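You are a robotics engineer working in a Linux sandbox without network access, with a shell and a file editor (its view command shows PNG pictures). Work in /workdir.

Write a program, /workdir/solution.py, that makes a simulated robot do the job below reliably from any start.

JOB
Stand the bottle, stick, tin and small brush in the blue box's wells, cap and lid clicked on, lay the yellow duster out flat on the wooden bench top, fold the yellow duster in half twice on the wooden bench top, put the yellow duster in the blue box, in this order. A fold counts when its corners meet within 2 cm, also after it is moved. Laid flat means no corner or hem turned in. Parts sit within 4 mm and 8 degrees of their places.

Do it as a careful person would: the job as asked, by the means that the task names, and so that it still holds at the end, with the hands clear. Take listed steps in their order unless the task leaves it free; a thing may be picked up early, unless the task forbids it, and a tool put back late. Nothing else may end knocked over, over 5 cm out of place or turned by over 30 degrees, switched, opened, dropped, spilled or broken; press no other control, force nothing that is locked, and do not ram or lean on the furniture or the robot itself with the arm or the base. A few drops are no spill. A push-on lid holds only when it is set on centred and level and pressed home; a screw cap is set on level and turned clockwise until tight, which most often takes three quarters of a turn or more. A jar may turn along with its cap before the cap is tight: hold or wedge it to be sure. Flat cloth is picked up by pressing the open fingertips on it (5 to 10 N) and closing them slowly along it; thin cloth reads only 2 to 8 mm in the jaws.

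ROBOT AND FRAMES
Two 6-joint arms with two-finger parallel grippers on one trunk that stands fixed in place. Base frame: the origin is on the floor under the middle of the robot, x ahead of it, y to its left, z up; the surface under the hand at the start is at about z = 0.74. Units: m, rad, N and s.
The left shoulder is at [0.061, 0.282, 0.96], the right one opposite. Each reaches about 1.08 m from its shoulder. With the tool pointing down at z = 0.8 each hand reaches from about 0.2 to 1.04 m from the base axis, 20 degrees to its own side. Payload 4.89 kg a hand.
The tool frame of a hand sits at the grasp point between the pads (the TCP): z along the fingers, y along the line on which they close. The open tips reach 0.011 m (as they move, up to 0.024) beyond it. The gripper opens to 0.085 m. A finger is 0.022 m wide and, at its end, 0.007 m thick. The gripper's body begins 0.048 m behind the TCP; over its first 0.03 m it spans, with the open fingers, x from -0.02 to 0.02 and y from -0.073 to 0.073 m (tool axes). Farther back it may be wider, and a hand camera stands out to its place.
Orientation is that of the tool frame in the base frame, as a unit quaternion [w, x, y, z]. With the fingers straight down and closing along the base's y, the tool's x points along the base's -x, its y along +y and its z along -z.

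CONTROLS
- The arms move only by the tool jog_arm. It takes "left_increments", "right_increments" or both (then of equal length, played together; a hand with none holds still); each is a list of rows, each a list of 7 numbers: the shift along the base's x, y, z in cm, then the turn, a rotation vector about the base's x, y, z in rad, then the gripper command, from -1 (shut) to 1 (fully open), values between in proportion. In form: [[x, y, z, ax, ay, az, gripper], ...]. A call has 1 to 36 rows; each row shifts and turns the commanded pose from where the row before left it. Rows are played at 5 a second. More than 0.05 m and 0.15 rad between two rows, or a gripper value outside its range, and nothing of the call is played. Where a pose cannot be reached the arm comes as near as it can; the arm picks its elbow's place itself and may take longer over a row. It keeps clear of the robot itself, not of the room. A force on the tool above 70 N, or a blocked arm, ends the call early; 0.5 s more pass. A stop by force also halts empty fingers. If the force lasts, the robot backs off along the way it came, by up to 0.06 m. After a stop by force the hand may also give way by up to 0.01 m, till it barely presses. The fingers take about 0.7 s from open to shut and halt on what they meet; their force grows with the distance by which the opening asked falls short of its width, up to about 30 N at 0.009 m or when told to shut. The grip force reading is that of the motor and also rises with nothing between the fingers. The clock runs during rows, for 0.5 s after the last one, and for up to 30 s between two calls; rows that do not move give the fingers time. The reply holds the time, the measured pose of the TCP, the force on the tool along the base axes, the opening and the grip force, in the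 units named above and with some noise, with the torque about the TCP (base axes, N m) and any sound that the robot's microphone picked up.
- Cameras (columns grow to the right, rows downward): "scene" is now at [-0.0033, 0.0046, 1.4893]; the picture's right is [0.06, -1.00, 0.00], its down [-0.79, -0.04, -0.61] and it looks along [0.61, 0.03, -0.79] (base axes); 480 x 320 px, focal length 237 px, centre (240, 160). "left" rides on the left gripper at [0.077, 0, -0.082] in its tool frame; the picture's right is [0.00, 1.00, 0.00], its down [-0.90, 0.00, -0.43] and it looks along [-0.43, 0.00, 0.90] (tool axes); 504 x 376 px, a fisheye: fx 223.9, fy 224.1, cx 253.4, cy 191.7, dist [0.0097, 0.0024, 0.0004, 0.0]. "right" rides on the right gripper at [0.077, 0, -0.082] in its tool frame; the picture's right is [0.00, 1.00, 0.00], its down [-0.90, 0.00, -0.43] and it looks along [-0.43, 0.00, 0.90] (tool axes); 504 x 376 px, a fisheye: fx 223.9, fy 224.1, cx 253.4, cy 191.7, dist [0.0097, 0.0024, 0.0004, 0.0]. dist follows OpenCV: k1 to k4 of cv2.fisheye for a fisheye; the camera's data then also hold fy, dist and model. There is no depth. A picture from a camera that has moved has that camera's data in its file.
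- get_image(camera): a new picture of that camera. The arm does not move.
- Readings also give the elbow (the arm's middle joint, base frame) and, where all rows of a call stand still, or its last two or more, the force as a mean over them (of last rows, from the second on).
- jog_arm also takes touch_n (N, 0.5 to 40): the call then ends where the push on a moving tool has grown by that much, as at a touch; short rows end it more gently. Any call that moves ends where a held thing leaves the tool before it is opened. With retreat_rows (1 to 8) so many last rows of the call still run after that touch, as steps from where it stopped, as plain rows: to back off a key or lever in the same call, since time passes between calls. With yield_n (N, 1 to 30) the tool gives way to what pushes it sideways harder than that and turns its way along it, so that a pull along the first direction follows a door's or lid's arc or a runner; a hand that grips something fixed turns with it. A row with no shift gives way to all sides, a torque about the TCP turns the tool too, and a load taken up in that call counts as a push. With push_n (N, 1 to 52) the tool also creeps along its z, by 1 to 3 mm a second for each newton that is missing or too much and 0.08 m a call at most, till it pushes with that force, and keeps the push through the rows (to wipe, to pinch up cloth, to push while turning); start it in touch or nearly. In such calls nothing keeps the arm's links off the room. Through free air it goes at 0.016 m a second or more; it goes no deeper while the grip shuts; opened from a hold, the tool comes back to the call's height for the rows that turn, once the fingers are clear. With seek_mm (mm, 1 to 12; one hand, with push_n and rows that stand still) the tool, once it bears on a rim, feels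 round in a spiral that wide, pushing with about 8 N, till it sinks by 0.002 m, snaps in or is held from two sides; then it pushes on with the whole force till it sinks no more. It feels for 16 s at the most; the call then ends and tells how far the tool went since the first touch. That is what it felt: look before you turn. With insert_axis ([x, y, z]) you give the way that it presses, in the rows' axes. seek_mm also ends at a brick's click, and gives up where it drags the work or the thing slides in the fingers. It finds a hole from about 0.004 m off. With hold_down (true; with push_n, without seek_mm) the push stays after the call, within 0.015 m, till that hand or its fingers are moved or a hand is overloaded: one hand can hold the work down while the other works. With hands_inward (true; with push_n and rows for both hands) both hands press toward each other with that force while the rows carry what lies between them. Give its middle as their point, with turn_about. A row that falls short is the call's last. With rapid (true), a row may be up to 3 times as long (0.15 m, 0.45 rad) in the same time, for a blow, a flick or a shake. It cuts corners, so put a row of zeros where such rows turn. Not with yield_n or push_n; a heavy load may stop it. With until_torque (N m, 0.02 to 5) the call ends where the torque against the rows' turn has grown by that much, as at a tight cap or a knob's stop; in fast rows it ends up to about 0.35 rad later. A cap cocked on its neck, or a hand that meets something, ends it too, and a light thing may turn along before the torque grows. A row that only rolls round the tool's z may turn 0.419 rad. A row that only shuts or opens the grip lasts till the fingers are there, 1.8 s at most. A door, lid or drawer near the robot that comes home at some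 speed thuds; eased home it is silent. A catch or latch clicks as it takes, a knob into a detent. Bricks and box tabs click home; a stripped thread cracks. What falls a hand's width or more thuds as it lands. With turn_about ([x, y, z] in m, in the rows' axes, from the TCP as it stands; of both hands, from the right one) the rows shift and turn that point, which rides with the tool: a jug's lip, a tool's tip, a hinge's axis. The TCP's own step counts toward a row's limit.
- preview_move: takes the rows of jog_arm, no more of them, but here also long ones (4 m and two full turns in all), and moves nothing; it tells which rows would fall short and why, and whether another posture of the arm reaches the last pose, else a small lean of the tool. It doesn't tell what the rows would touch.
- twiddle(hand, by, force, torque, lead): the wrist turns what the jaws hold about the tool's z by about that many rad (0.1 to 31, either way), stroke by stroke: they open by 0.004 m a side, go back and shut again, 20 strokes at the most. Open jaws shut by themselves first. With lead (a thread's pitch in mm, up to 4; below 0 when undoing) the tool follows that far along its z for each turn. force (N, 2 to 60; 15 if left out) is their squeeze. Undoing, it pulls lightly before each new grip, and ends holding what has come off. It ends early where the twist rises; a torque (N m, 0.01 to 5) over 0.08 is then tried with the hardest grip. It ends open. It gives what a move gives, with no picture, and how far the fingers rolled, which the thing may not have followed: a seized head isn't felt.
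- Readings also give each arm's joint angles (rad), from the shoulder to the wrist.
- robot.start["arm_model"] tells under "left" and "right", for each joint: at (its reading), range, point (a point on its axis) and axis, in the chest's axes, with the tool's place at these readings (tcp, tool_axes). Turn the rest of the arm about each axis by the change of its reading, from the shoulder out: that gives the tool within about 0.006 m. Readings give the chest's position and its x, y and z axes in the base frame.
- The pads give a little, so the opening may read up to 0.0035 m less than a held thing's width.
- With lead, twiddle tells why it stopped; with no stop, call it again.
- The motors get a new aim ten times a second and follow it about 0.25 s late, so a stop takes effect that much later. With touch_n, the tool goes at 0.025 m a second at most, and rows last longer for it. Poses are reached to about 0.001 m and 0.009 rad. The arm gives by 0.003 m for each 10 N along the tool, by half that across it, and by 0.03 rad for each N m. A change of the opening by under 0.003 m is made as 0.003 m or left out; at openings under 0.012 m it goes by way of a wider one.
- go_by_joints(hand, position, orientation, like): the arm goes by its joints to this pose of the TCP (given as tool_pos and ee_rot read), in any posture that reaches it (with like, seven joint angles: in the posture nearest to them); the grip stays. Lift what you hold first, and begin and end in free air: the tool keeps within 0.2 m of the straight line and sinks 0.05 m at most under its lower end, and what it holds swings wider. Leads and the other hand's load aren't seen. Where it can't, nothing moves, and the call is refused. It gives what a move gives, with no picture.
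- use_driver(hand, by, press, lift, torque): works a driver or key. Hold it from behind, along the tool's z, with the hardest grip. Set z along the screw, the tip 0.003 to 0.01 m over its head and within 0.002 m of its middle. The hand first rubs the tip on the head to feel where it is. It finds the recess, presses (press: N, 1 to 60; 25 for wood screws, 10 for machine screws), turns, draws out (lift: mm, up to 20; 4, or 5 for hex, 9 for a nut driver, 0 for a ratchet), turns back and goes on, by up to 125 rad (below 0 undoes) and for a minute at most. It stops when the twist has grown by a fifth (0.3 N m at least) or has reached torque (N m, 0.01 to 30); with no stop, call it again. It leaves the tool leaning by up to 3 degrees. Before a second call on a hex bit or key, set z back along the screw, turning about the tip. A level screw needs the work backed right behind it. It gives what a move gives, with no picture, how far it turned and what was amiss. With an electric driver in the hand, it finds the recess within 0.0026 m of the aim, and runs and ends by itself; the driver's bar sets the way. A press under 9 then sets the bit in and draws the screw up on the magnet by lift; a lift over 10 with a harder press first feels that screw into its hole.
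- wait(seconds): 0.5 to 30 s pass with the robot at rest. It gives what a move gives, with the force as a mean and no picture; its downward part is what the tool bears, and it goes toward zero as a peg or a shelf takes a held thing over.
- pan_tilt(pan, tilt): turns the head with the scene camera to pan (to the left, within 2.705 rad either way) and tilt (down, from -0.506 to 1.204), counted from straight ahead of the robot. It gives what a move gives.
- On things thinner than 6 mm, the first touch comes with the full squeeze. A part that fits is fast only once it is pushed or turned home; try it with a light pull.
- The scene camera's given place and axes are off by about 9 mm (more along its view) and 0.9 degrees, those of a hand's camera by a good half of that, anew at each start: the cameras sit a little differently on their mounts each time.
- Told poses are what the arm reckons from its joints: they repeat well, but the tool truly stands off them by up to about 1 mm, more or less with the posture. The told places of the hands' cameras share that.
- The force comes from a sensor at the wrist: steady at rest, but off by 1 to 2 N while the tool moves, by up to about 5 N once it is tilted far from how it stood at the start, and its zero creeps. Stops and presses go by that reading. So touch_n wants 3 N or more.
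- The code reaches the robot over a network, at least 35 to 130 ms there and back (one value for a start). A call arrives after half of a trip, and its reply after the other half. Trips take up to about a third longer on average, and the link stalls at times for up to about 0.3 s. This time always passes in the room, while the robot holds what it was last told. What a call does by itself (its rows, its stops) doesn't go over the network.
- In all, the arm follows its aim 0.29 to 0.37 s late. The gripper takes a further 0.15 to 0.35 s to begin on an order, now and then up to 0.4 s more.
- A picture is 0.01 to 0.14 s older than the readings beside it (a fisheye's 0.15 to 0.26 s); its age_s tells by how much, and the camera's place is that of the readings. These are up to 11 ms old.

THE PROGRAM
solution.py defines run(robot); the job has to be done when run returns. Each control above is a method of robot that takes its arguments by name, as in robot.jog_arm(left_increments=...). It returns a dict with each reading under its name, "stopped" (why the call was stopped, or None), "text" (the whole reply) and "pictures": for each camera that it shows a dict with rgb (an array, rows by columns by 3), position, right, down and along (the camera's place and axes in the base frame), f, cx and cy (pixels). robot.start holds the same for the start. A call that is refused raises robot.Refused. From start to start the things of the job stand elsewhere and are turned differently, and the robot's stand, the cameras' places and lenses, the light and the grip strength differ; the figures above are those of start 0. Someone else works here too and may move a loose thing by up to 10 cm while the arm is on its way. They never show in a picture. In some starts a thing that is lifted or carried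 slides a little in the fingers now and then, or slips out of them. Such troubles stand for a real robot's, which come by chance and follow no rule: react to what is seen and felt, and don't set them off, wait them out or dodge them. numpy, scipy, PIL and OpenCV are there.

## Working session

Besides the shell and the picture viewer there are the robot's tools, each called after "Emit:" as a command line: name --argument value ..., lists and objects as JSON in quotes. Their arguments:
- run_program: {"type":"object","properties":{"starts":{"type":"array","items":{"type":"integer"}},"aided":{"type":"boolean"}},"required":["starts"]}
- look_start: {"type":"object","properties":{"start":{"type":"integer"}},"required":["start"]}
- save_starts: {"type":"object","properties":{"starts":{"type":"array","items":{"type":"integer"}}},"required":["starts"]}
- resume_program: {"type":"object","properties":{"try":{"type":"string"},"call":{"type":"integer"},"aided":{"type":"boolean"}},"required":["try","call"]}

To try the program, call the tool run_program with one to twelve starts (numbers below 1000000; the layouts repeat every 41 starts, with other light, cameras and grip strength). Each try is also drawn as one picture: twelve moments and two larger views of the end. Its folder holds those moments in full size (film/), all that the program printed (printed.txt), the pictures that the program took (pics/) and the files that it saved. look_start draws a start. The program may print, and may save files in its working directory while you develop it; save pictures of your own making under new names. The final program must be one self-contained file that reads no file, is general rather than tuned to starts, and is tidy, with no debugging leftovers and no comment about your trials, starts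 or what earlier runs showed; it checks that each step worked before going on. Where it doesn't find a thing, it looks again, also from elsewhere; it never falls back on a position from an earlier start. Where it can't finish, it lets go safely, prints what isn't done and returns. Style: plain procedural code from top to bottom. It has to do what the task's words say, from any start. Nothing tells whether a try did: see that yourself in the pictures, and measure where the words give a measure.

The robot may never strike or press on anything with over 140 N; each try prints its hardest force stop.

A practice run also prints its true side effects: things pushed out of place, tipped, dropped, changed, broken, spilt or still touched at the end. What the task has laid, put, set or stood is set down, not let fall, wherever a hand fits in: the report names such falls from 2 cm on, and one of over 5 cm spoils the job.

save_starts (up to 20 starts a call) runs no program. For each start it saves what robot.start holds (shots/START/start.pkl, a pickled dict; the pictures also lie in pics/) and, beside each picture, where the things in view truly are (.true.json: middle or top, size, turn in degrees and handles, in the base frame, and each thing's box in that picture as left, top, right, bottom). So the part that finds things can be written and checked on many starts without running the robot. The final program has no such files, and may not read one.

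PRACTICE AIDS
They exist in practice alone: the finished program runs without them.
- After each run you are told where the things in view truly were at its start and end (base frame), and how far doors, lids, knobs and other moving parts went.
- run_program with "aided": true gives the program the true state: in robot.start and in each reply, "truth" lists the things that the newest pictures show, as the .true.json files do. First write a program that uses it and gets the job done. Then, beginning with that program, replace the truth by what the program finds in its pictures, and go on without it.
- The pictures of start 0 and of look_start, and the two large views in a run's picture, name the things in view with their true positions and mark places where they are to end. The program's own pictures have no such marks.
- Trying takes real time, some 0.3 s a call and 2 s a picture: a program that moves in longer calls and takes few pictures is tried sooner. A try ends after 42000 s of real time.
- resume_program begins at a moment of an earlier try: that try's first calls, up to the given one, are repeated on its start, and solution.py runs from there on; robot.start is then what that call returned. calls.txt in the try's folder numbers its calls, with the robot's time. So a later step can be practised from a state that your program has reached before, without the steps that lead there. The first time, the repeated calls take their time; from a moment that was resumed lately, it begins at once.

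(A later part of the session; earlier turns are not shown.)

```bash
cd /workdir/dev; cat p2_vision.py p3_find.py
```

```text
# ---------------------------------------------------------------- pictures

def make_view(picture, position, axes, mount):
    """A picture with its camera's data, corrected for how the camera sits on its mount."""
    return SimpleNamespace(
        rgb=np.asarray(picture["rgb"], np.float32), position=position + axes @ mount[:3],
        axes=axes @ Rotation.from_rotvec(mount[3:]).as_matrix(), dist=picture.get("dist"),
        focal=np.array([picture["f"], picture.get("fy", picture["f"])]),
        centre=np.array([picture["cx"], picture["cy"]]))


def in_lens(view, local):
    """Pixels of points given in the camera's own axes."""
    across = np.hypot(local[..., 0], local[..., 1]) + 1e-12
    if view.dist is None:
        scale = 1 / np.maximum(local[..., 2], 1e-3)
    else:
        angle = np.arctan2(across, local[..., 2])
        scale = angle * np.polyval([*view.dist[::-1], 1.0], angle ** 2) / across
    return view.centre + view.focal * local[..., :2] * scale[..., None]


def project(view, points):
    return in_lens(view, (points - view.position) @ view.axes)


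def sample(image, pixels, outside=0.0):
    flat = pixels.reshape(-1, 2).astype(np.float32)
    rows = np.pad(flat, ((0, -len(flat) % 1024), (0, 0))).reshape(-1, 1024, 2)
    values = cv2.remap(image, rows, None, cv2.INTER_LINEAR, borderValue=(outside,) * 4)
    return values.reshape(-1, *image.shape[2:])[:len(flat)].reshape(pixels.shape[:-1] + image.shape[2:])


def edge_profiles(image, pixels, normals, reach):
    """Offsets along the normals, and how fast the image changes at each of them."""
    offsets = np.arange(-reach - 2, reach + 2.01, 0.25)
    line = pixels[:, None] + offsets[:, None] * normals[:, None]
    tangents = (normals[:, ::-1] * [1, -1])[:, None]
    values = np.mean([sample(image, line + side * tangents) for side in (-1.0, 0.0, 1.0)], 0)
    return offsets[8:-8], gaussian_filter1d(values, 3.0, axis=1, order=1)[:, 8:-8] * 4


def search_outline(image, outline, guess, spans, rising):
    """The numbers, each within its span of the guess, that lay the outline on the clearest edges."""
    pixels, normals = outline(guess)
    moves = np.array([outline(guess + nudge)[0] - pixels for nudge in np.diag(spans) / 100]) * 100
    counts = np.minimum(np.round(np.linalg.norm(moves, axis=2).mean(1) / 1.5), 14).astype(int)
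    tries = np.stack(np.meshgrid(*[np.arange(-n, n + 1) / max(n, 1) for n in counts]), -1).reshape(-1, len(guess))
    tried = pixels + np.tensordot(tries, moves, 1)
    light = cv2.GaussianBlur(np.log(image + 8), (0, 0), 1.0)
    change = sample(light, tried + 1.5 * normals) - sample(light, tried - 1.5 * normals)
    clearness = np.tanh(3 * (change.mean(2) if rising else np.linalg.norm(change, axis=2))).mean(1)
    return guess + tries[np.argmax(clearness)] * spans


def fit_outline(image, outline, guess, spans, spread, rising=False):
    """Fit the numbers of outline(numbers) -> (pixels, outward normals) to the image's edges.

    Returns the numbers and the share of the outline under which an edge was found.
    """
    spread = np.add(spread, 1e-5)
    numbers = guess = search_outline(image, outline, np.array(guess, float), np.array(spans, float), rising)
    for reach in (5, 3, 2, 1.5):
        pixels, normals = outline(numbers)
        offsets, slopes = edge_profiles(image, pixels, normals, reach)
        strength = np.maximum(slopes.mean(2), 0) if rising else np.linalg.norm(slopes, axis=2)
        peak = np.clip(np.argmax(strength * np.exp(-0.3 * (offsets / reach) ** 2), 1), 1, len(offsets) - 2)
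        before, at, after = (strength[np.arange(len(peak)), peak + k] for k in (-1, 0, 1))
        found = offsets[peak] + 0.125 * (after - before) / np.maximum(2 * at - before - after, 1e-6)
        weight = np.minimum(at / (np.median(at) + 1e-6), 1.0) * (at > np.maximum(before, after))
        jacobian = np.array([np.sum((outline(numbers + nudge)[0] - pixels) * normals, 1)
                             for nudge in np.diag(spread) / 100]).T * 100
        step = np.zeros(len(numbers))
        for tolerance in np.array([1.0, 0.6, 0.4, 0.25, 0.2, 0.2]) * reach:
            trust = weight / (tolerance ** 2 + (found - jacobian @ step) ** 2)
            step = np.linalg.solve(jacobian.T @ (trust[:, None] * jacobian) + np.eye(len(step)),
                                   jacobian.T @ (trust * found) + (guess - numbers) / spread)
        numbers = numbers + step * spread
    return numbers, float(np.mean((np.abs(found - jacobian @ step) < 0.9) & (weight > 0.15)))


def in_picture(to_pixels, points, tangents, outward):
    """Pixels of outline points and the outline's outward normals there."""
    pixels = to_pixels(points)
    normals = (to_pixels(points + 1e-4 * tangents) - pixels)[..., ::-1] * [1, -1]
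    side = np.sign(np.sum(normals * (to_pixels(points + 1e-4 * outward) - pixels), -1))
    return pixels, normals * (side / (np.linalg.norm(normals, axis=-1) + 1e-12))[..., None]


def straight_edges(edges, count):
    """Points, tangents and outward directions along edges given as (start, end, outward)."""
    start, end, outward = (np.repeat(np.array(column, float), count, 0) for column in zip(*edges))
    share = np.tile(np.linspace(0.12, 0.88, count), len(edges))[:, None]
    return start + share * (end - start), (end - start) / np.linalg.norm(end - start, axis=1)[:, None], outward


def rim(size, z=0.0, count=32):
    """Points, tangents and outward directions round a level circle (radius) or rectangle (half sides)."""
    if np.ndim(size):
        x, y = size
        return straight_edges([((s * x, -y, z), (s * x, y, z), (s, 0, 0)) for s in (-1, 1)]
                              + [((-x, s * y, z), (x, s * y, z), (0, s, 0)) for s in (-1, 1)], count // 4)
    outward = np.array([heading((k + 0.5) * 2 * math.pi / count) for k in range(count)])
    return size * outward + z * UP, np.cross(UP, outward), outward


def joined(*outlines):
    return tuple(np.concatenate(column) for column in zip(*outlines))


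def gripper_outline():
    """The edges of the open pads and of the palm that a hand's camera sees, in that camera's axes."""
    near, far, tip, middle, back = 0.01054, -0.00834, 0.0081, -0.01, -0.0281
    edges = []
    for side in (-1, 1):
        inner, outer, palm = side * 0.04156, side * 0.0496, side * 0.01495
        edges += [((near, inner, tip), (near, outer, tip), (1, 0, 1)),
                  ((near, inner, tip), (far, inner, tip), (0, -side, 1)),
                  ((far, inner, tip), (far, inner, middle), (0, -side, 0)),
                  ((far, inner, middle), (far, inner, back), (0, -side, 0)),
                  ((far, inner, back), (far, (inner + outer) / 2, back), (-1, 0, -1)),
                  ((near, outer, tip), (near, outer, 0.0), (0, side, 0)),
                  ((0.0121, palm, -0.0497), (0.0121, palm / 2, -0.0497), (0, 0, 1)),
                  ((0.0121, palm, -0.0497), (0.0121, palm, -0.0517), (0, side, 0))]
    points, tangents, outward = straight_edges(edges, 6)
    return (points - CAMERA_AT) @ CAMERA_AXES, tangents @ CAMERA_AXES, outward @ CAMERA_AXES


def find_mount(view):
    """How a hand's camera sits on its mount, from where it shows the open gripper; and how well that fits."""
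    edges = gripper_outline()

    def outline(mount):
        turn = Rotation.from_rotvec(mount[3:]).as_matrix()
        return in_picture(lambda points: in_lens(view, (points - mount[:3]) @ turn), *edges)

    return fit_outline(view.rgb, outline, np.zeros(6), [0.011] * 3 + [0] * 3, [0.005] * 3 + [0.007] * 3, rising=True)


# ---------------------------------------------------------------- finding things

def tints(rgb):
    """Per pixel, the logs of red over green, of green over blue and of the brightness."""
    light = np.log(rgb + 8)
    return np.stack([light[..., 0] - light[..., 1], light[..., 1] - light[..., 2], light.mean(-1)], -1)


def add_tints(view, wood_points):
    """Give the view its tints as they differ from the wood's; NaN where the gripper or lens rim hides the scene."""
    tint = tints(cv2.GaussianBlur(view.rgb, (0, 0), 1.0))
    seen = sample(tint, project(view, wood_points), np.nan).reshape(-1, 3)
    wood = np.array([0.16, 0.29, np.percentile(tint[..., 2], 70)])
    for tolerance in (0.16, 0.1, 0.07):
        close = np.linalg.norm((seen - wood) * [1, 1, 0.15], axis=1) < tolerance
        if close.sum() > 30:
            wood = np.median(seen[close], 0)
    view.tint, view.likeness = np.float32(tint - wood), {}
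    dark = cv2.connectedComponents(np.uint8(view.tint[..., 2] < np.where(view.tint[..., 1] > 0.1, -1.8, -0.95)))[1]
    border = np.unique(np.r_[dark[0], dark[-1], dark[:, 0], dark[:, -1]])
    view.tint[cv2.dilate(np.uint8(np.isin(dark, border[border > 0])), np.ones((5, 5))) > 0] = np.nan
    return view


def likeness(view, colour):
    if colour not in view.likeness:
        view.likeness[colour] = np.float32(np.exp(-0.5 * np.sum(((view.tint - colour[0]) / colour[1]) ** 2, -1) ** 2))
    return view.likeness[colour]


def grid_points(centre, yaw, half_u, half_v, cell):
    u, v = np.meshgrid(np.arange(-half_u, half_u + 1e-6, cell), np.arange(-half_v, half_v + 1e-6, cell), indexing="ij")
    return centre + u[..., None] * heading(yaw) + v[..., None] * heading(yaw + math.pi / 2)


def placed(points, places, yaws):
    """The points of a thing, for each of its places and yaws."""
    cos, sin = np.cos(yaws)[..., None], np.sin(yaws)[..., None]
    x, y, z = points.T
    return places[..., None, :] + np.stack([cos * x - sin * y, sin * x + cos * y, z + 0 * cos], -1)


def pattern_scores(views, pattern, places, yaw):
    """How well the views show a pattern of (colour, points, weight) at each place; with no yaw it faces each camera."""
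    scores = 0.0
    for colour, points, weight in pattern:
        values = []
        for view in views:
            to_camera = view.position - places
            yaws = np.arctan2(to_camera[..., 1], to_camera[..., 0]) if yaw is None else np.array(yaw)
            values.append(sample(likeness(view, colour), project(view, placed(points, places, yaws)), np.nan))
        values = np.concatenate(values, -1)
        scores += weight * np.nansum(values, -1) / (np.isfinite(values).sum(-1) + 0.25 * len(points))
    return scores


def best_place(views, pattern, places, yaws):
    """The place and yaw at which the pattern fits best, and its score."""
    scores = np.array([pattern_scores(views, pattern, places, yaw) for yaw in yaws])
    turn, index = np.unravel_index(np.argmax(scores), scores.shape)
    return places[index], yaws[turn], float(scores[turn, index])


def places_showing(views, colour, places, z):
    """Those of the places at which some view shows this colour at height z above them."""
    places = places.reshape(-1, 3)
    shown = np.any([sample(likeness(view, colour), project(view, places + z * UP)) > 0.3 for view in views], 0)
    return places[shown] if shown.any() else places[:1]


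def silhouette(tiers, eye, count=32):
    """The outline of a part, in its own axes, as seen from the eye."""
    pieces = []
    for size, low, high in tiers:
        points, tangents, outward = rim(size, high, count)
        points[np.sum(outward * (eye - points), 1) > 0, 2] = low
        pieces.append((points, tangents, outward))
        if high > low and not np.ndim(size) and math.hypot(eye[0], eye[1]) > 1.5 * size:
            sides = [heading(bearing(eye) + s * math.acos(size / math.hypot(eye[0], eye[1]))) for s in (-1, 1)]
            pieces.append(straight_edges([(size * s + low * UP, size * s + high * UP, s) for s in sides], count // 6))
    edges = joined(*pieces)
    for size, _, high in tiers[1:]:
        share = (high - edges[0][:, 2:]) / (eye[2] - edges[0][:, 2:])
        shown = (share[:, 0] <= 0) | (np.hypot(*(edges[0] + share * (eye - edges[0]))[:, :2].T) > size + 0.001)
        edges = [column[shown] for column in edges]
    return edges


def part_pattern(part):
    """The part's colour within its patch and none of it round about."""
    size, low, high = part.patch
    points, _, outward = silhouette([part.patch], np.array([0.3, 0.0, 0.3]), 12)
    middle = (low + high) / 2 * UP
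    inside = np.r_[points - 0.002 * outward, middle + (points - middle) * 0.5]
    outside = np.r_[points + 0.003 * outward, points + 0.009 * outward]
    pattern = [(part.colour, inside, 1.0), (part.colour, outside, -1.5)]
    if part is PARTS["tin"]:
        pattern += [(BROWN, rim(0.024, 0.018, 12)[0][[0, 1, -2, -1]], 0.4), (YELLOW, outside, -0.5)]
    return pattern


def ways_to_lie(name):
    """The ways in which a part may rest: points of its skin, round the place at which to hold it, and their colours."""
    grip, foot_colour, bands = SKINS[name]
    rings = [(colour, size, z) for colour, size, low, high in bands for z in np.arange(low + 0.0007, high, 0.0014)]
    for end, (colour, size, z) in ((foot_colour, rings[0]), (PARTS[name].colour, rings[-1])):
        rings += [(end if share < 0.82 else colour, np.multiply(size, share), z) for share in np.arange(0.05, 1.0, 0.07)]
    skin = np.concatenate([rim(size, z, 72)[0] for _, size, z in rings])
    colours = {colour: np.repeat([ring[0] == colour for ring in rings], 72) for colour, _, _ in rings}
    lies = []
    for spin, tilt in [(1, 0), (1, 1)] + [(1, 2)] * (PARTS[name].height < 0.05) + [(0, 1)] * (name == "brush"):
        points = Rotation.from_euler("zy", [spin * math.pi / 2, tilt * math.pi / 2]).apply(skin)
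        size = np.ptp(points, axis=0)
        lies.append(SimpleNamespace(upright=tilt == 0, grip=grip if tilt == 1 else size[0] / 2, width=size[1], height=size[2],
                                    points=points - [grip * (tilt == 1), 0.0, points[:, 2].min()], colours=colours))
    return lies


def lie_pattern(lie, to_eye, cell):
    """The colours that a resting part shows in this direction, weighted by their areas, and none of them round about."""
    across = unit(np.cross(to_eye, [0.6, 0.8, 0.0]))
    plane = np.array([across, np.cross(to_eye, across)])
    order = np.argsort(lie.points @ -to_eye)
    shown = order[np.unique(np.round(lie.points[order] @ plane.T / cell) @ [1, 1000], return_index=True)[1]]
    ways = rim(1.0, 0.0, 20)[2][:, :2] @ plane
    outermost = lie.points[np.argmax(lie.points @ ways.T, 0)]
    ring = np.concatenate([(2 * outermost + np.roll(outermost, 1, 0)) / 3 + gap * ways for gap in (0.004, 0.008)])
    areas = [(colour, lie.points[shown[has[shown]]]) for colour, has in lie.colours.items() if has[shown].any()]
    return [(colour, points, sign * len(inside) * cell ** 2) for colour, inside in areas for points, sign in ((inside, 1.0), (ring, -1.3))]


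def box_pattern():
    floor = grid_points(np.array([-0.04, 0.0, 0.005]), 0.0, 0.08, 0.08, 0.04).reshape(-1, 3)
    foam = grid_points(np.array([WELL_LINE, 0.0, FOAM]), 0.0, 0.02, 0.1, 0.04).reshape(-1, 3)
    return [(BLUE, floor, 1.0), (BLUE, foam, -0.5), (GREY_FOAM, foam, 0.5),
            (BLUE, rim(np.add(BOX, 0.012), 0.02, 24)[0], -1.0), (WOOD, rim(np.subtract(BOX, 0.01), 0.02, 24)[0], -1.0)]


def bench_outline():
    """The near end and the front edge of the bench top, from the corner between them."""
    return straight_edges([((0, 0, 0), (0, BENCH_WIDTH, 0), (-1, 0, 0)), ((0, 0, 0), (0.8, 0, 0), (0, -1, 0))], 24)


def fit_level(view, edges, place, yaw, spans, rising=False):
    """Fit the place and yaw of a thing that stands level; also returns how well it fits."""
    def outline(numbers):
        turn = Rotation.from_euler("z", numbers[2]).as_matrix()
        return in_picture(lambda points: project(view, at_height(numbers, place[2]) + points @ turn.T), *edges)

    numbers, quality = fit_outline(view.rgb, outline, [place[0], place[1], yaw], spans, [0.005, 0.005, 0.02], rising)
    return at_height(numbers, place[2]), numbers[2], quality


def find_box(views, places):
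    """Set the middle of the box and the yaw of its end with the wells; tells whether the views show it."""
    places = places_showing(views, BLUE, places, 0.005)
    place, yaw, score = best_place(views, box_pattern(), places, np.arange(36) * math.pi / 18)
    near = grid_points(place, yaw, 0.02, 0.02, 0.004).reshape(-1, 3)
    place, yaw, score = best_place(views, box_pattern(), near, yaw + np.arange(-0.15, 0.16, 0.025))
    if score > 0.5:
        st.box, st.box_yaw = place, yaw
    return score > 0.5


def find_bench(views, near, yaw, span):
    """Set the bench top's near front corner and its yaw, searching within span of a first guess."""
    points, _, outward = bench_outline()
    gap = span / 12
    pattern = [(WOOD, points - gap * outward / 2, 1.0), (WOOD, points + gap * outward / 2, -1.0),
               (WOOD, points + 3 * gap * outward, -1.0)]
    places = grid_points(near, yaw, span, span, span / 24).reshape(-1, 3)
    corner, yaw, score = best_place(views, pattern, places, yaw + np.linspace(-0.8, 0.8, 17) * span)
    view = min(views, key=lambda view: np.linalg.norm(view.position - corner))
    st.bench_corner, st.bench_yaw, _ = fit_level(view, bench_outline(), corner, yaw, [gap, gap, gap])
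    return score > 0.3


def bench_points(cell):
    """A grid over the part of the bench top that the hands can reach."""
    return grid_points(on_bench(0.33, BENCH_WIDTH / 2), st.bench_yaw, 0.325, BENCH_WIDTH / 2 - 0.005, cell)


def in_box(u, v, z):
    return st.box + u * heading(st.box_yaw) + v * heading(st.box_yaw + math.pi / 2) + z * UP


def seat(name):
    """Where the foot of a part belongs."""
    part = PARTS[name]
    if part.well:
        return in_box(WELL_LINE, part.well[0], WELL_FLOOR)
    return seat(part.closes[0]) + part.closes[1] * UP


def on_ground(points):
    """The points, set on what lies under them: the bench top, the box's floor or its foam."""
    u, v = ((points - st.box) @ heading(st.box_yaw + turn) for turn in (0, math.pi / 2))
    height = np.where((np.abs(u) < BOX[0]) & (np.abs(v) < BOX[1]), np.where(u > FOAM_EDGE, FOAM, 0.004), 0.0)
    return points * [1, 1, 0] + (TABLE + height)[..., None] * UP


def move_box(view, edges, spans, rising):
    place, yaw, quality = fit_level(view, edges, st.box, st.box_yaw, spans, rising)
    if quality > 0.25:
        st.box, st.box_yaw = place, yaw
    return quality > 0.25


def fit_box(view):
    """Correct the box's place from its rim and the edge of its foam; tells whether they fitted."""
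    foam = straight_edges([((FOAM_EDGE, -0.11, FOAM), (FOAM_EDGE, 0.11, FOAM), (-1, 0, 0))], 12)
    return move_box(view, joined(rim(BOX, 0.032, 48), foam), [0.02, 0.02, 0.06], False)


def fit_wells(view):
    """Correct the box's place from its empty wells; tells whether they fitted."""
    wells = [(rim(part.well[1], FOAM), part.well[0]) for name, part in PARTS.items() if part.well and name not in st.done]
    edges = joined(*[(points + [WELL_LINE, v, 0], *rest) for (points, *rest), v in wells])
    return move_box(view, edges, [0.007, 0.007, 0.02], True)


def fit_part(view, name, place, rotation, spans, hidden=0.0):
    """Fit a part's place and rotation to its edges, leaving out what is below the height hidden."""
    part = PARTS[name]
    edges = silhouette(part.tiers, rotation.inv().apply(view.position - place))
    edges = [column[edges[0][:, 2] >= hidden] for column in edges]
    middle = (part.height - part.depth) * UP

    def moved(numbers):
        turned = rotation * Rotation.from_rotvec(numbers[3:])
        return place + rotation.apply(middle + numbers[:3]) - turned.apply(middle), turned

    def outline(numbers):
        foot, turned = moved(numbers)
        return in_picture(lambda points: project(view, foot + turned.apply(points)), *edges)

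    image = view.rgb
    if name == "brush":
        image = cv2.GaussianBlur(100 * ((image[..., [1, 1, 1]] + 8) / (image[..., :1] + 8)) ** 3, (0, 0), 1.0)
    numbers, quality = fit_outline(image, outline, np.zeros(6), spans, np.divide(spans, 3), name == "brush")
    return (*moved(numbers), quality)


def find_part(views, name, places):
    """The best of these places for the part, its yaw there and the score."""
    part = PARTS[name]
    places = places_showing(views, part.colour, places, part.patch[2] - 0.004)
    yaws = np.arange(18) * math.pi / 18 if name == "brush" else [None]
    place, yaw, score = best_place(views, part_pattern(part), places, yaws)
    return place, yaw or 0.0, score


def measure_part(view, name, near, hidden=0.0):
    """The place and yaw of a part that stands close to near, or None if the view does not show it."""
    place, yaw, score = find_part([view], name, grid_points(near, 0.0, 0.024, 0.024, 0.0015))
    place, rotation, quality = fit_part(view, name, place, Rotation.from_euler("z", yaw),
                                        [0.012, 0.012, 0, 0, 0, 0.2 * (name == "brush")], hidden)
    return (place, bearing(rotation.apply([1, 0, 0]))) if score > 0.15 and score + quality > 0.5 else None
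```

```bash
cd /workdir/dev; cat p4_hands.py p5_parts.py
```

```text
# ---------------------------------------------------------------- keeping clear and looking

def gripper_balls(position, yaw, lean, width):
    """Balls (x, y, z, radius) that cover the fingers, the gripper's body and the camera."""
    tip = tip_length(width)
    balls = [(x, side * (width / 2 + 0.004), tip - back, 0.004)
             for side in (-1, 1) for x in (-0.007, 0.007) for back in (0.004, 0.014, 0.026)]
    balls += [(0, side * (width / 2 + 0.014), tip - 0.045, 0.014) for side in (-1, 1)]
    balls += [(0, y, -0.068, 0.022) for y in (-0.05, -0.025, 0, 0.025, 0.05)]
    balls = np.array(balls + [(0, 0, -0.115, 0.042), (*CAMERA_AT, 0.028)])
    balls[:, :3] = position + attitude(yaw, lean).apply(balls[:, :3])
    return balls


def load_balls(hand, position, yaw, lean):
    """Small balls round the foot of the part that the hand holds."""
    if st.load[hand] is None:
        return np.zeros((0, 4))
    name, offset, turn = st.load[hand]
    points = position + attitude(yaw, lean).apply(offset + turn.apply(rim(PARTS[name].size, 0.0, 12)[0]))
    return np.c_[points, np.full(len(points), 0.002)]


def posts(*leaving_out):
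    """Upright cylinders (x, y, radius, top) that stand for all things on the bench."""
    box = grid_points(np.zeros(3), 0.0, *np.subtract(BOX, 0.006), 0.0122).reshape(-1, 3)
    box = box[(box[:, 0] > FOAM_EDGE) | np.any(np.abs(box[:, :2]) > np.subtract(BOX, 0.012), 1)]
    box = placed(box, st.box, np.array(st.box_yaw))
    things = [np.c_[box[:, :2], np.zeros((len(box), 2)) + [0.007, TABLE + FOAM]]] * ("box" not in leaving_out)
    things += [[[*place[:2], np.linalg.norm(PARTS[name].size), place[2] + PARTS[name].height]]
               for name, (place, _) in st.places.items() if name not in leaving_out]
    things += [np.c_[points, np.zeros((len(points), 2)) + [0.003, top]]
               for name, (points, top) in st.patches.items() if name not in leaving_out]
    return np.concatenate(things + [np.zeros((1, 4))])


def clearance(balls, cylinders):
    aside = np.hypot(*(balls[:, None, :2] - cylinders[:, :2]).transpose(2, 0, 1)) - cylinders[:, 2]
    above = balls[:, 2:3] - cylinders[:, 3]
    return float(np.min(np.hypot(np.maximum(aside, 0), np.maximum(above, 0)) - balls[:, 3:]))


def settle(hand, position, yaw, lean=NO_LEAN, step=0.045, **options):
    """Go straight to a pose and make up for what is missing; returns why the move stopped, or None."""
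    for _ in range(3):
        stopped = travel({hand: [(position, yaw, lean)]}, step, **options)
        if stopped or np.linalg.norm(tool_position(hand) - position) < 0.0006:
            return stopped
    if np.linalg.norm(tool_position(hand) - position) > 0.004:
        raise Trouble("the %s hand did not get to %s" % (hand, np.round(position, 2)))
    return None


def way_over(hand, position, yaw, lean):
    """A path to this pose that passes over the things on the bench, but no higher than it must."""
    start, (start_yaw, start_lean) = tool_position(hand), yaw_and_lean(tool_rotation(hand))
    ends = np.array([np.r_[start, unwound(hand, start, start_yaw), start_lean],
                     np.r_[position, unwound(hand, position, yaw), lean]])
    cylinders = posts(st.load[hand] and st.load[hand][0])
    for z in np.arange(min(*ends[:, 2], 1.04), 1.05, 0.01):
        ends[:, 2] = np.maximum(ends[:, 2], z)
        poses = [(p[:3], p[3], p[4:]) for p in np.linspace(*ends, 4 + int(flat_distance(start, position) / 0.02))]
        if all(clearance(np.r_[gripper_balls(*p, opening(hand)), load_balls(hand, *p)], cylinders) > 0.012
               for p in poses):
            break
    return [poses[0], poses[-1], (position, yaw, lean)]


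def park(hand):
    if np.linalg.norm(tool_position(hand) - PARK[hand]) > 0.02:
        for _ in range(2):
            travel({hand: way_over(hand, PARK[hand], 0.0, NO_LEAN)})
            if np.linalg.norm(tool_position(hand) - PARK[hand]) < 0.02:
                break


def approach(hand, position, yaw, lean=NO_LEAN, step=0.045):
    """Bring one hand to a pose in free air."""
    stopped = travel({hand: way_over(hand, position, yaw, lean)}, step)
    if not stopped and np.linalg.norm(tool_position(hand) - position) > 0.002:
        stopped = settle(hand, position, yaw, lean, step)
    if stopped:
        raise Trouble(stopped)


def go(hand, position, yaw, lean=NO_LEAN, step=0.045):
    """Bring one hand to a pose in free air, with the other one out of its way."""
    park(HANDS[hand == "left"])
    approach(hand, position, yaw, lean, step)


def hand_view(hand, picture):
    """The view of a picture just taken; the open gripper in it tells how the camera sits."""
    if opening(hand) > 0.084 and len(st.mounts[hand]) < 5:
        st.mounts[hand].append(find_mount(make_view(picture, np.zeros(3), np.eye(3), np.zeros(6))))
    best = max(quality for _, quality in st.mounts[hand])
    mount = np.mean([mount for mount, quality in st.mounts[hand] if quality > 0.8 * best], 0)
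    axes = tool_rotation(hand).as_matrix()
    return make_view(picture, tool_position(hand) + axes @ CAMERA_AT, axes @ CAMERA_AXES, mount)


def look(hand):
    play({hand: still_rows(hand, 1)})
    return add_tints(hand_view(hand, st.robot.get_image(camera=hand)["pictures"][hand]), bench_points(0.015))


def look_at(hand, point, distance, yaw):
    """Look down on a point with the fingers open, from nearer the shoulder if need be."""
    st.grip[hand] = 1.0
    target, out = point + 0.03 * heading(yaw), heading(bearing(point - shoulder(hand)))
    for tilt in np.arange(0.0, 0.9, 0.05):
        position = target + distance * (math.cos(tilt) * UP - math.sin(tilt) * out)
        if can_reach(hand, position, yaw, tilt * out[:2]):
            approach(hand, position, yaw, tilt * out[:2])
            return look(hand)
    raise Trouble("the %s hand cannot look at %s" % (hand, np.round(point, 2)))


def shown_by_all(views, colour, points):
    """Which points have this colour in every view that shows them."""
    values = np.array([sample(likeness(view, colour), project(view, points), np.nan) for view in views])
    return np.any(values > 0.4, 0) & ~np.any(values < 0.15, 0)


def first_look():
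    """Find the box and the bench top roughly, with the head's camera."""
    picture = st.robot.start["pictures"]["scene"]
    ahead = grid_points(np.array([0.7, 0.0, TABLE]), 0.0, 0.45, 0.5, 0.015)
    for pan in (0.0, 0.5, -0.5, None):
        axes = np.array([picture["right"], picture["down"], picture["along"]]).T
        view = add_tints(make_view(picture, np.array(picture["position"]), axes, np.zeros(6)), ahead)
        if find_box([view], ahead):
            add_tints(view, grid_points(st.box, st.box_yaw, 0.3, 0.3, 0.01))
            if find_bench([view], in_box(-0.3, -BENCH_WIDTH / 2, 0.0), st.box_yaw, 0.3):
                return
        if pan is not None:
            travel({hand: [(PARK[hand], 0.0, NO_LEAN)] for hand in HANDS})
            keep(st.robot.pan_tilt(pan=pan, tilt=0.9))
            picture = st.robot.get_image(camera="scene")["pictures"]["scene"]
    raise Trouble("the blue box on its bench was not found")


def look_round():
    """Pictures of the work place from above; each round is taken from slightly other places."""
    views = []
    aside = 0.03 * heading(2.4 * st.rounds) * (st.rounds > 0)
    st.rounds += 1
    for hand, u, v in LOOKOUTS:
        position = on_bench(u, v, 1.02) + aside
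        lean = least_lean(hand, position, st.bench_yaw, most=0.5)
        if lean is not None:
            st.grip[hand] = 1.0
            go(hand, position, st.bench_yaw, lean)
            views.append(look(hand))
    return views


def locate_box(views):
    if not find_box(views, bench_points(0.012)):
        raise Trouble("the blue box was not found")
    fit_box(min(views, key=lambda view: np.linalg.norm(view.position - st.box)))
    st.places = {name: (seat(name), st.box_yaw) for name in st.done}


def survey():
    """Find the bench, the box, the duster and the parts that are still loose; returns the views."""
    views = look_round()
    if st.rounds == 1:
        find_bench(views, st.bench_corner, st.bench_yaw, 0.06)
    locate_box(views)
    places = on_ground(bench_points(0.004).reshape(-1, 3))
    for name in ("stick", "cap", "tin", "brush", "lid", "bottle"):
        if name not in st.done:
            taken = [place for place, _ in st.places.values()] + st.not_upright[name][-2:]
            free = np.all([np.hypot(*(places - place)[:, :2].T) > 0.024 for place in taken + [np.zeros(3)]], 0)
            place, yaw, score = find_part(views, name, places[free])
            if score > 0.12:
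                st.places[name] = place, yaw
    points = bench_points(0.006).reshape(-1, 3) + 0.02 * UP
    green = points[shown_by_all(views, GREEN, points)]
    if "cap" in st.places:
        green = green[np.hypot(*(green - st.places["cap"][0])[:, :2].T) > 0.035]
    st.patches = {"duster": (points[shown_by_all(views, YELLOW, points)][:, :2], TABLE + 0.055),
                  "tray": (green[:, :2], TABLE + 0.026)}
    return views


# ---------------------------------------------------------------- the parts

def grip_width(name, turn):
    """The width of a part between jaws whose yaw is turned by this much from the part's own."""
    size = PARTS[name].size
    return 2 * (size[int(abs(math.cos(turn)) > 0.7)] if np.ndim(size) else size)


def grasp_pose(name, place, yaw, tilt, width):
    """The pose that holds an upright part, the fingers tilted about the line on which they close."""
    part, lean = PARTS[name], tilt * heading(yaw)[:2]
    contact = place + (part.height - part.depth + 0.006 * math.cos(tilt) + 0.011 * abs(math.sin(tilt))) * UP
    return contact - attitude(yaw, lean).apply([0, 0, tip_length(width) - 0.006]), yaw, lean


def room_for(hand, position, yaw, lean, width, cylinders):
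    """The gripper's clearance in this pose, or None if the arm cannot come down to it from above."""
    if can_reach(hand, position, yaw, lean) and can_reach(hand, position + 0.08 * UP, yaw, lean):
        return clearance(gripper_balls(position, yaw, lean, width), cylinders)
    return None


def seat_yaws(name, turn):
    """The yaws in which a hand may set the part in, the best first."""
    if name == "brush":
        return [st.box_yaw + turn, st.box_yaw + turn + math.pi]
    return [st.box_yaw + side * (math.pi / 2 + off) for off in (0, 0.4, -0.4, 0.8, -0.8) for side in (1, -1)]


def seating_yaw(hand, name, turn, tilt):
    """The yaw in which the hand has most room to set the part in, or None."""
    width, cylinders = grip_width(name, turn), posts(name, "box", "duster", *PARTS[name].closes[:1])
    rooms = [(room_for(hand, *grasp_pose(name, seat(name), yaw, tilt, width), width + 0.01, cylinders), yaw)
             for yaw in seat_yaws(name, turn)]
    rooms = [(min(room, 0.006), yaw) for room, yaw in rooms if room is not None and room > 0.001]
    return max(rooms, key=lambda option: option[0])[1] if rooms else None


def plan_grasp(name, *leaving_out):
    """The hand, its turn from the part's yaw and its tilt that take the part best and can also set it in."""
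    place, part_yaw = st.places[name]
    cylinders, options = posts(name, *leaving_out), []
    cylinders = cylinders[np.hypot(*(cylinders[:, :2] - place[:2]).T) < 0.2]
    turns = np.arange(4) * math.pi / 2 if name == "brush" else np.arange(24) * math.pi / 12
    for tilt in sorted(np.arange(-8, 9) / 10, key=abs):
        if options and min(options)[0] < abs(tilt):
            break
        for hand in HANDS:
            for turn in turns:
                width = grip_width(name, turn)
                position, yaw, lean = grasp_pose(name, place, part_yaw + turn, tilt, width)
                room = room_for(hand, position, yaw, lean, width + 0.012, np.r_[cylinders, np.zeros((1, 4))])
                if room is not None and room > 0.0005 and seating_yaw(hand, name, turn, tilt) is not None:
                    cost = (abs(tilt) + 25 * max(0.0, 0.012 - room) + 0.05 * (hand == "right") + 4 * (width - 0.02)
                            + 0.04 * abs(wrap(yaw - arm_heading(hand, position))))
                    options.append((cost - 4 * (grip_width(name, 0.0) - 0.02), hand, turn, tilt))
    return min(options)[1:] if options else None


def check_hold(hand, width):
    if not width - 0.007 < opening(hand) < width + 0.002:
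        raise Trouble("the part is not in the %s hand" % hand)


def cloth_at_fingers(view, middle, yaw, width):
    """Whether the view shows the duster where the fingers would close on a low part."""
    if middle[2] > TABLE + 0.032:
        return False
    swept = [grid_points(middle + side * (width / 2 + 0.003) * heading(yaw + math.pi / 2), yaw, 0.012, 0.006, 0.003)
             for side in (-1, 1)]
    return any(np.nanmean(sample(likeness(view, YELLOW), project(view, points))) > 0.08 for points in swept)


def take(name):
    """Pick a part up; returns the hand, its turn from the part's yaw and its tilt."""
    plan, height = plan_grasp(name) or plan_grasp(name, "duster"), 0.05
    for _ in range(6):
        if plan is None:
            raise Trouble("there is no way to take hold of the %s" % name)
        hand, turn, tilt = plan
        width = grip_width(name, turn)
        place, yaw = st.places[name]
        position, tool_yaw, lean = grasp_pose(name, place, yaw + turn, tilt, width)
        st.grip[hand] = grip_command(width + 0.012)
        go(hand, position + (PARTS[name].depth + height) * UP, tool_yaw, lean)
        view = look(hand)
        found = measure_part(view, name, place)
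        if found is None:
            st.not_upright[name].append(place)
            raise Trouble("the %s is not where it was" % name)
        st.places[name] = found[0], yaw + wrap(found[1] - yaw, math.pi)
        if height < 0.05 and flat_distance(found[0], place) < 0.004:
            break
        if flat_distance(found[0], place) > 0.006:
            plan = plan_grasp(name) or plan_grasp(name, "duster")
        height = 0.022
    place, yaw = st.places[name]
    position, tool_yaw, lean = grasp_pose(name, place, yaw + turn, tilt, width)
    if cloth_at_fingers(view, place + (PARTS[name].height - PARTS[name].depth / 2) * UP, tool_yaw, width):
        pull_duster_from(place)
        raise Trouble("the duster lay on the %s" % name)
    settle(hand, at_height(position, tool_position(hand)[2]), tool_yaw, lean)
    if settle(hand, position, tool_yaw, lean, 0.005, touch_n=8):
        raise Trouble("the fingers met something on their way to the %s" % name)
    set_jaws([hand], width - 0.002)
    play({hand: [[0.0] * 6 + [-1.0]] * 2})
    check_hold(hand, width)
    to_tool = tool_rotation(hand).inv()
    st.load[hand] = name, to_tool.apply(place - tool_position(hand)) * [1, 0, 1], to_tool * Rotation.from_euler("z", yaw)
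    return hand, turn, tilt


def carrying_pose(hand, foot, yaw):
    """The pose of the hand in which its load stands upright at foot, with the hand at about this yaw."""
    _, offset, turn = st.load[hand]
    rotation = turn.inv()
    rotation = Rotation.from_euler("z", yaw - yaw_and_lean(rotation)[0]) * rotation
    return (foot - rotation.apply(offset), *yaw_and_lean(rotation))


def load_foot(hand):
    return tool_position(hand) + tool_rotation(hand).apply(st.load[hand][1])


def measure_load(hand, view):
    """See whether the part has slid or tipped between the fingers, and if so take it as it now sits."""
    name, _, turn = st.load[hand]
    before = tool_rotation(hand) * turn
    if name != "brush":
        before = before * Rotation.from_euler("z", bearing(turn.inv().apply([0, 1, 0])) - math.pi / 2)
    across = np.abs((before.inv() * tool_rotation(hand)).apply([0, 1, 0]))[:2] > 0.7
    spans = [*np.where(across, 0.001, 0.01), 0.012, *(0.15 * across), 0]
    foot, rotation, quality = fit_part(view, name, load_foot(hand), before, spans)
    points = silhouette(PARTS[name].tiers, before.inv().apply(view.position - load_foot(hand)))[0]
    moved = project(view, foot + rotation.apply(points)) - project(view, load_foot(hand) + before.apply(points))
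    if quality > 0.2 and np.linalg.norm(moved, axis=1).mean() > 4.5:
        to_tool = tool_rotation(hand).inv()
        st.load[hand] = name, to_tool.apply(foot - tool_position(hand)), to_tool * rotation


def find_seat(view, name):
    """Where the view shows that the part's foot belongs, or None."""
    part = PARTS[name]
    if part.well:
        found = fit_wells(view) or (find_box([view], grid_points(st.box, st.box_yaw, 0.13, 0.13, 0.01))
                                    and fit_box(view) and fit_wells(view))
        return seat(name) if found else None
    found = measure_part(view, part.closes[0], seat(part.closes[0]), FOAM - WELL_FLOOR)
    return found and found[0] + part.closes[1] * UP


def lower_load(hand, target, yaw, entry):
    """Lower the load till it bears; returns how far its foot then is above the target."""
    settle(hand, *carrying_pose(hand, at_height(target, load_foot(hand)[2]), yaw))
    if not settle(hand, *carrying_pose(hand, target + (entry + 0.006) * UP, yaw), 0.005, touch_n=6):
        play({hand: [[0, 0, -0.2, 0, 0, 0, -1.0]] * int(entry / 0.002 + 7)}, touch_n=5)
    return load_foot(hand)[2] - target[2]


def release(hand, width):
    """Open the fingers a little and lift them off."""
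    name = st.load[hand][0]
    st.places[name], st.load[hand] = (load_foot(hand), st.box_yaw), None
    set_jaws([hand], width + 0.01)
    play({hand: still_rows(hand, 2)})
    shift(hand, (PARTS[name].depth + 0.02) * UP, 0.02)


def set_in(hand, name, turn, tilt):
    """Carry the held part to its well, or onto the part that it closes, and let go of it there."""
    part, width = PARTS[name], grip_width(name, turn)
    entry = FOAM - WELL_FLOOR if part.well else PARTS[part.closes[0]].height - part.closes[1]
    for attempt in range(2):
        yaw = seating_yaw(hand, name, turn, tilt)
        if yaw is None:
            break
        hover = seat(name) + (entry + 0.03) * UP + (0.025 + np.max(part.size)) * heading(yaw)
        cylinders = posts(name)
        while clearance(load_balls(hand, *carrying_pose(hand, hover, yaw)), cylinders) < 0.015:
            hover += 0.005 * UP
        go(hand, *carrying_pose(hand, hover, yaw), 0.03)
        check_hold(hand, width)
        view = look(hand)
        if attempt:
            measure_load(hand, view)
        target = find_seat(view, name)
        if target is None:
            break
        yaw += wrap(st.box_yaw + turn - yaw, math.pi) * (name == "brush")
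        short = lower_load(hand, target, yaw, entry)
        check_hold(hand, width)
        if short > 0.005:
            play({hand: still_rows(hand, 30)}, push_n=8, seek_mm=4, insert_axis=[0, 0, -1])
            short = load_foot(hand)[2] - target[2]
        if short < 0.005 + 0.002 * bool(part.well):
            release(hand, width)
            return
        shift(hand, 0.02 * UP, 0.01)
    raise Trouble("the %s did not go in" % name)


def press_home(hand, name):
    """Press a cap or lid on with the shut fingertips, till it clicks."""
    top = st.places[name][0] + PARTS[name].height * UP
    yaw = seating_yaw(hand, name, 0.0, 0.0)
    st.grip[hand] = -1.0
    go(hand, top + (tip_length(0.0) + 0.02) * UP, yaw)
    play({hand: still_rows(hand, 4)})
    settle(hand, top + (tip_length(0.0) + 0.005) * UP, yaw)
    play({hand: [[0, 0, -0.2, 0, 0, 0, -1.0]] * 10}, touch_n=4)
    for force in (30, 50):
        play({hand: still_rows(hand, 10)}, push_n=force)
        if any("snap" in line or "click" in line for line in st.heard):
            break
    shift(hand, 0.03 * UP, 0.015)
    if not any("snap" in line or "click" in line for line in st.heard):
        raise Trouble("the %s did not click on" % name)


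def check_seated(hand, name):
    """Look at a part that has been set in."""
    yaw = tool_yaw(hand)
    st.grip[hand] = 1.0
    go(hand, at_height(seat(name) + 0.04 * heading(yaw), 0.9), yaw)
    found = measure_part(look(hand), name, seat(name), FOAM - WELL_FLOOR if PARTS[name].well else 0.0)
    if found is None or flat_distance(found[0], seat(name)) > 0.008:
        raise Trouble("the %s does not sit in its place" % name)
    st.places[name] = found


def free_spot(hand, suits):
    """The nearest spot of the bench top, and the hand's yaw there, at which there is room for its load."""
    cylinders, spots = posts(st.load[hand][0]), bench_points(0.02)[3:-3, 3:-3].reshape(-1, 3)
    for spot in sorted(spots, key=lambda spot: flat_distance(spot, tool_position(hand))):
        if clearance(np.array([[*spot, 0.065]]), cylinders) > 0:
            for turn in (0.0, 0.8, -0.8, 1.6, -1.6, 2.4, -2.4, math.pi):
                room = room_for(hand, *carrying_pose(hand, spot, tool_yaw(hand) + turn), opening(hand) + 0.01, cylinders)
                if room is not None and room > 0.005 and suits(spot, turn):
                    return spot, tool_yaw(hand) + turn
    return None


def put_down(hand, suits=lambda spot, turn: True):
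    """Set what the hand holds on a free spot of the bench top, or just open it if it holds nothing."""
    if st.load[hand] is not None and opening(hand) > 0.015:
        found = free_spot(hand, suits)
        if found:
            go(hand, *carrying_pose(hand, found[0] + 0.025 * UP, found[1]), 0.03)
            lower_load(hand, *found, 0.004)
        else:
            play({hand: [[0, 0, -0.4, 0, 0, 0, -1.0]] * 60}, touch_n=5)
        release(hand, opening(hand))
        return
    st.load[hand] = None
    if st.grip[hand] < -0.9:
        set_jaws([hand], opening(hand) + 0.012)
    if tool_position(hand)[2] < 0.9:
        shift(hand, 0.06 * UP, 0.02)


def best_lie(views, lies, places, yaws, cell=0.003):
    """The lie, place and yaw that explain most of what the views show, and the share of the part's skin that they do show."""
    places, options = places.reshape(-1, 3), []
    for lie in lies:
        for yaw in yaws:
            back = Rotation.from_euler("z", -yaw)
            patterns = [lie_pattern(lie, back.apply(unit(view.position - places.mean(0))), cell) for view in views]
            shown = sum(pattern_scores([view], pattern, places, yaw) for view, pattern in zip(views, patterns))
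            area = sum(max(weight, 0) for pattern in patterns for _, _, weight in pattern)
            options.append((shown.max() - 0.35 * area, lie, places[np.argmax(shown)], yaw, shown.max() / area))
    return max(options, key=lambda option: option[0])[1:]


def likeliest_place(views, name, lies):
    """Where the views show the part best, leaving out the other parts' places and the last false ones; or None."""
    places, yaws = on_ground(bench_points(0.006)[2:-2, 2:-2].reshape(-1, 3)), np.arange(12) * math.pi / 6
    for taken in st.not_toppled[name][-2:] + [seat(other) for other in st.done]:
        places = places[np.hypot(*(places - taken)[:, :2].T) > 0.026]
    found = []
    for lie in lies:
        pattern = lie_pattern(lie, UP, 0.006)
        colour = max(pattern, key=lambda item: item[2])[0]
        free = places_showing(views, colour, places[(places[:, 2] < TABLE + 0.02) | (colour != DARK)], 0.8 * lie.height)
        scores = np.max([pattern_scores(views, pattern, free, yaw) for yaw in yaws], 0)
        for _ in range(3):
            near = free[np.argmax(scores)]
            scores[np.hypot(*(free - near)[:, :2].T) < 0.04] = -np.inf
            seeing = [view for view in views if np.isfinite(sample(view.tint, project(view, near), np.nan)).all()]
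            if seeing:
                found.append(best_lie(seeing, [lie], grid_points(near, 0.0, 0.009, 0.009, 0.003), yaws, 0.004))
    _, place, _, share = max(found, key=lambda option: option[3], default=(None, None, None, 0.0))
    return place if share > 0.15 else None


def see_lie(views, name):
    """Look closely for a part that may have toppled: its lie, where to hold it and the yaw from its foot end to there."""
    lies, yaws = ways_to_lie(name), np.arange(24) * math.pi / 12
    near = likeliest_place(views, name, lies)
    if near is None:
        return None
    hand = min(HANDS, key=lambda hand: flat_distance(shoulder(hand), near))
    park(HANDS[hand == "left"])
    close = [look_at(hand, near + 0.02 * heading(st.bench_yaw), 0.15, st.bench_yaw)]
    lie, place, yaw, share = best_lie(close, lies, on_ground(grid_points(near, 0.0, 0.036, 0.036, 0.003)), yaws)
    if name == "cap" and lie is lies[1]:
        facing = arm_heading(hand, place) + wrap(yaw - arm_heading(hand, place), math.pi)
        close.append(look_at(hand, place - 0.055 * heading(facing), 0.1, facing))
        lie, place, yaw, share = best_lie(close, [lie], grid_points(place, 0.0, 0.012, 0.012, 0.002), [yaw, yaw + math.pi])
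    lie, place, yaw, share = best_lie(close, [lie], grid_points(place, 0.0, 0.004, 0.004, 0.001),
                                      yaw + np.linspace(-0.25, 0.25, 11), 0.002)
    if share < 0.36:
        st.not_toppled[name].append(near)
        return None
    return lie, place, yaw


def toppled_grasp(name, lie, place, yaw, to_tip):
    """A hand and its pose that take a toppled part, or None; to tip it, the fingers must point well towards its foot end."""
    cylinders = posts(name, "duster")
    for tilt in (0.8, 0.7, 0.9, 0.6, 1.0) if to_tip else sorted(np.arange(-9, 6) / 10, key=abs):
        lean = -tilt * heading(yaw)[:2]
        contact = place + max(0.004 + 0.006 * math.cos(tilt) + 0.011 * abs(math.sin(tilt)), lie.height / 2 - 0.004) * UP
        for facing in (yaw, yaw + math.pi):
            position = contact - attitude(facing, lean).apply([0, 0, tip_length(lie.width) - 0.006])
            camera_above_foot = (position + attitude(facing, lean).apply(CAMERA_AT) - place) @ heading(yaw) + lie.grip
            for hand in HANDS:
                room = room_for(hand, position, facing, lean, lie.width + 0.016, cylinders)
                if room is not None and room > 0.002 and (camera_above_foot > 0.04 or not to_tip):
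                    return hand, position, facing, lean
    return None


def tip_up(name, lie, place, yaw):
    """Take a toppled part and stand it on its foot end; or first lay it where a hand can take it that way."""
    direct = toppled_grasp(name, lie, place, yaw, True)
    grasp = direct or toppled_grasp(name, lie, place, yaw, False)
    if grasp is None:
        raise Trouble("there is no way to take hold of the toppled %s" % name)
    hand, position, facing, lean = grasp
    st.grip[hand] = grip_command(lie.width + 0.016)
    go(hand, position + 0.05 * UP, facing, lean)
    settle(hand, position, facing, lean, 0.005, touch_n=8)
    set_jaws([hand], lie.width - 0.002)
    play({hand: [[0.0] * 6 + [-1.0]] * 2})
    check_hold(hand, lie.width + 0.001)
    foot, rotation = place, Rotation.from_euler("z", yaw)
    if direct:
        foot = place + lie.height / 2 * UP - lie.grip * heading(yaw)
        rotation = Rotation.from_euler("zyz", [math.pi / 2, math.pi / 2, yaw])
    to_tool = tool_rotation(hand).inv()
    st.load[hand] = name, to_tool.apply(foot - tool_position(hand)) * [1, 0, 1], to_tool * rotation
    shift(hand, 0.08 * UP, 0.02)
    put_down(hand, lambda spot, turn: direct or toppled_grasp(name, lie, spot, yaw + turn, True))


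def pack_part(name):
    """Stand one part in its well, or click it onto the part that it closes."""
    for attempt in range(12):
        try:
            views = survey() if attempt or not st.rounds else None
            toppled = attempt and name in SKINS and see_toppled(views, name)
            if toppled:
                tip_up(name, *toppled)
                continue
            if name not in st.places:
                raise Trouble("the %s was not found" % name)
            hand, turn, tilt = take(name)
            st.heard = []
            set_in(hand, name, turn, tilt)
            if not PARTS[name].well:
                press_home(hand, name)
            check_seated(hand, name)
            st.done.append(name)
            return
        except Trouble as trouble:
            print("%s: %s" % (name, trouble))
            for hand in HANDS:
                put_down(hand)
    raise Trouble("the %s is not in the box" % name)
```

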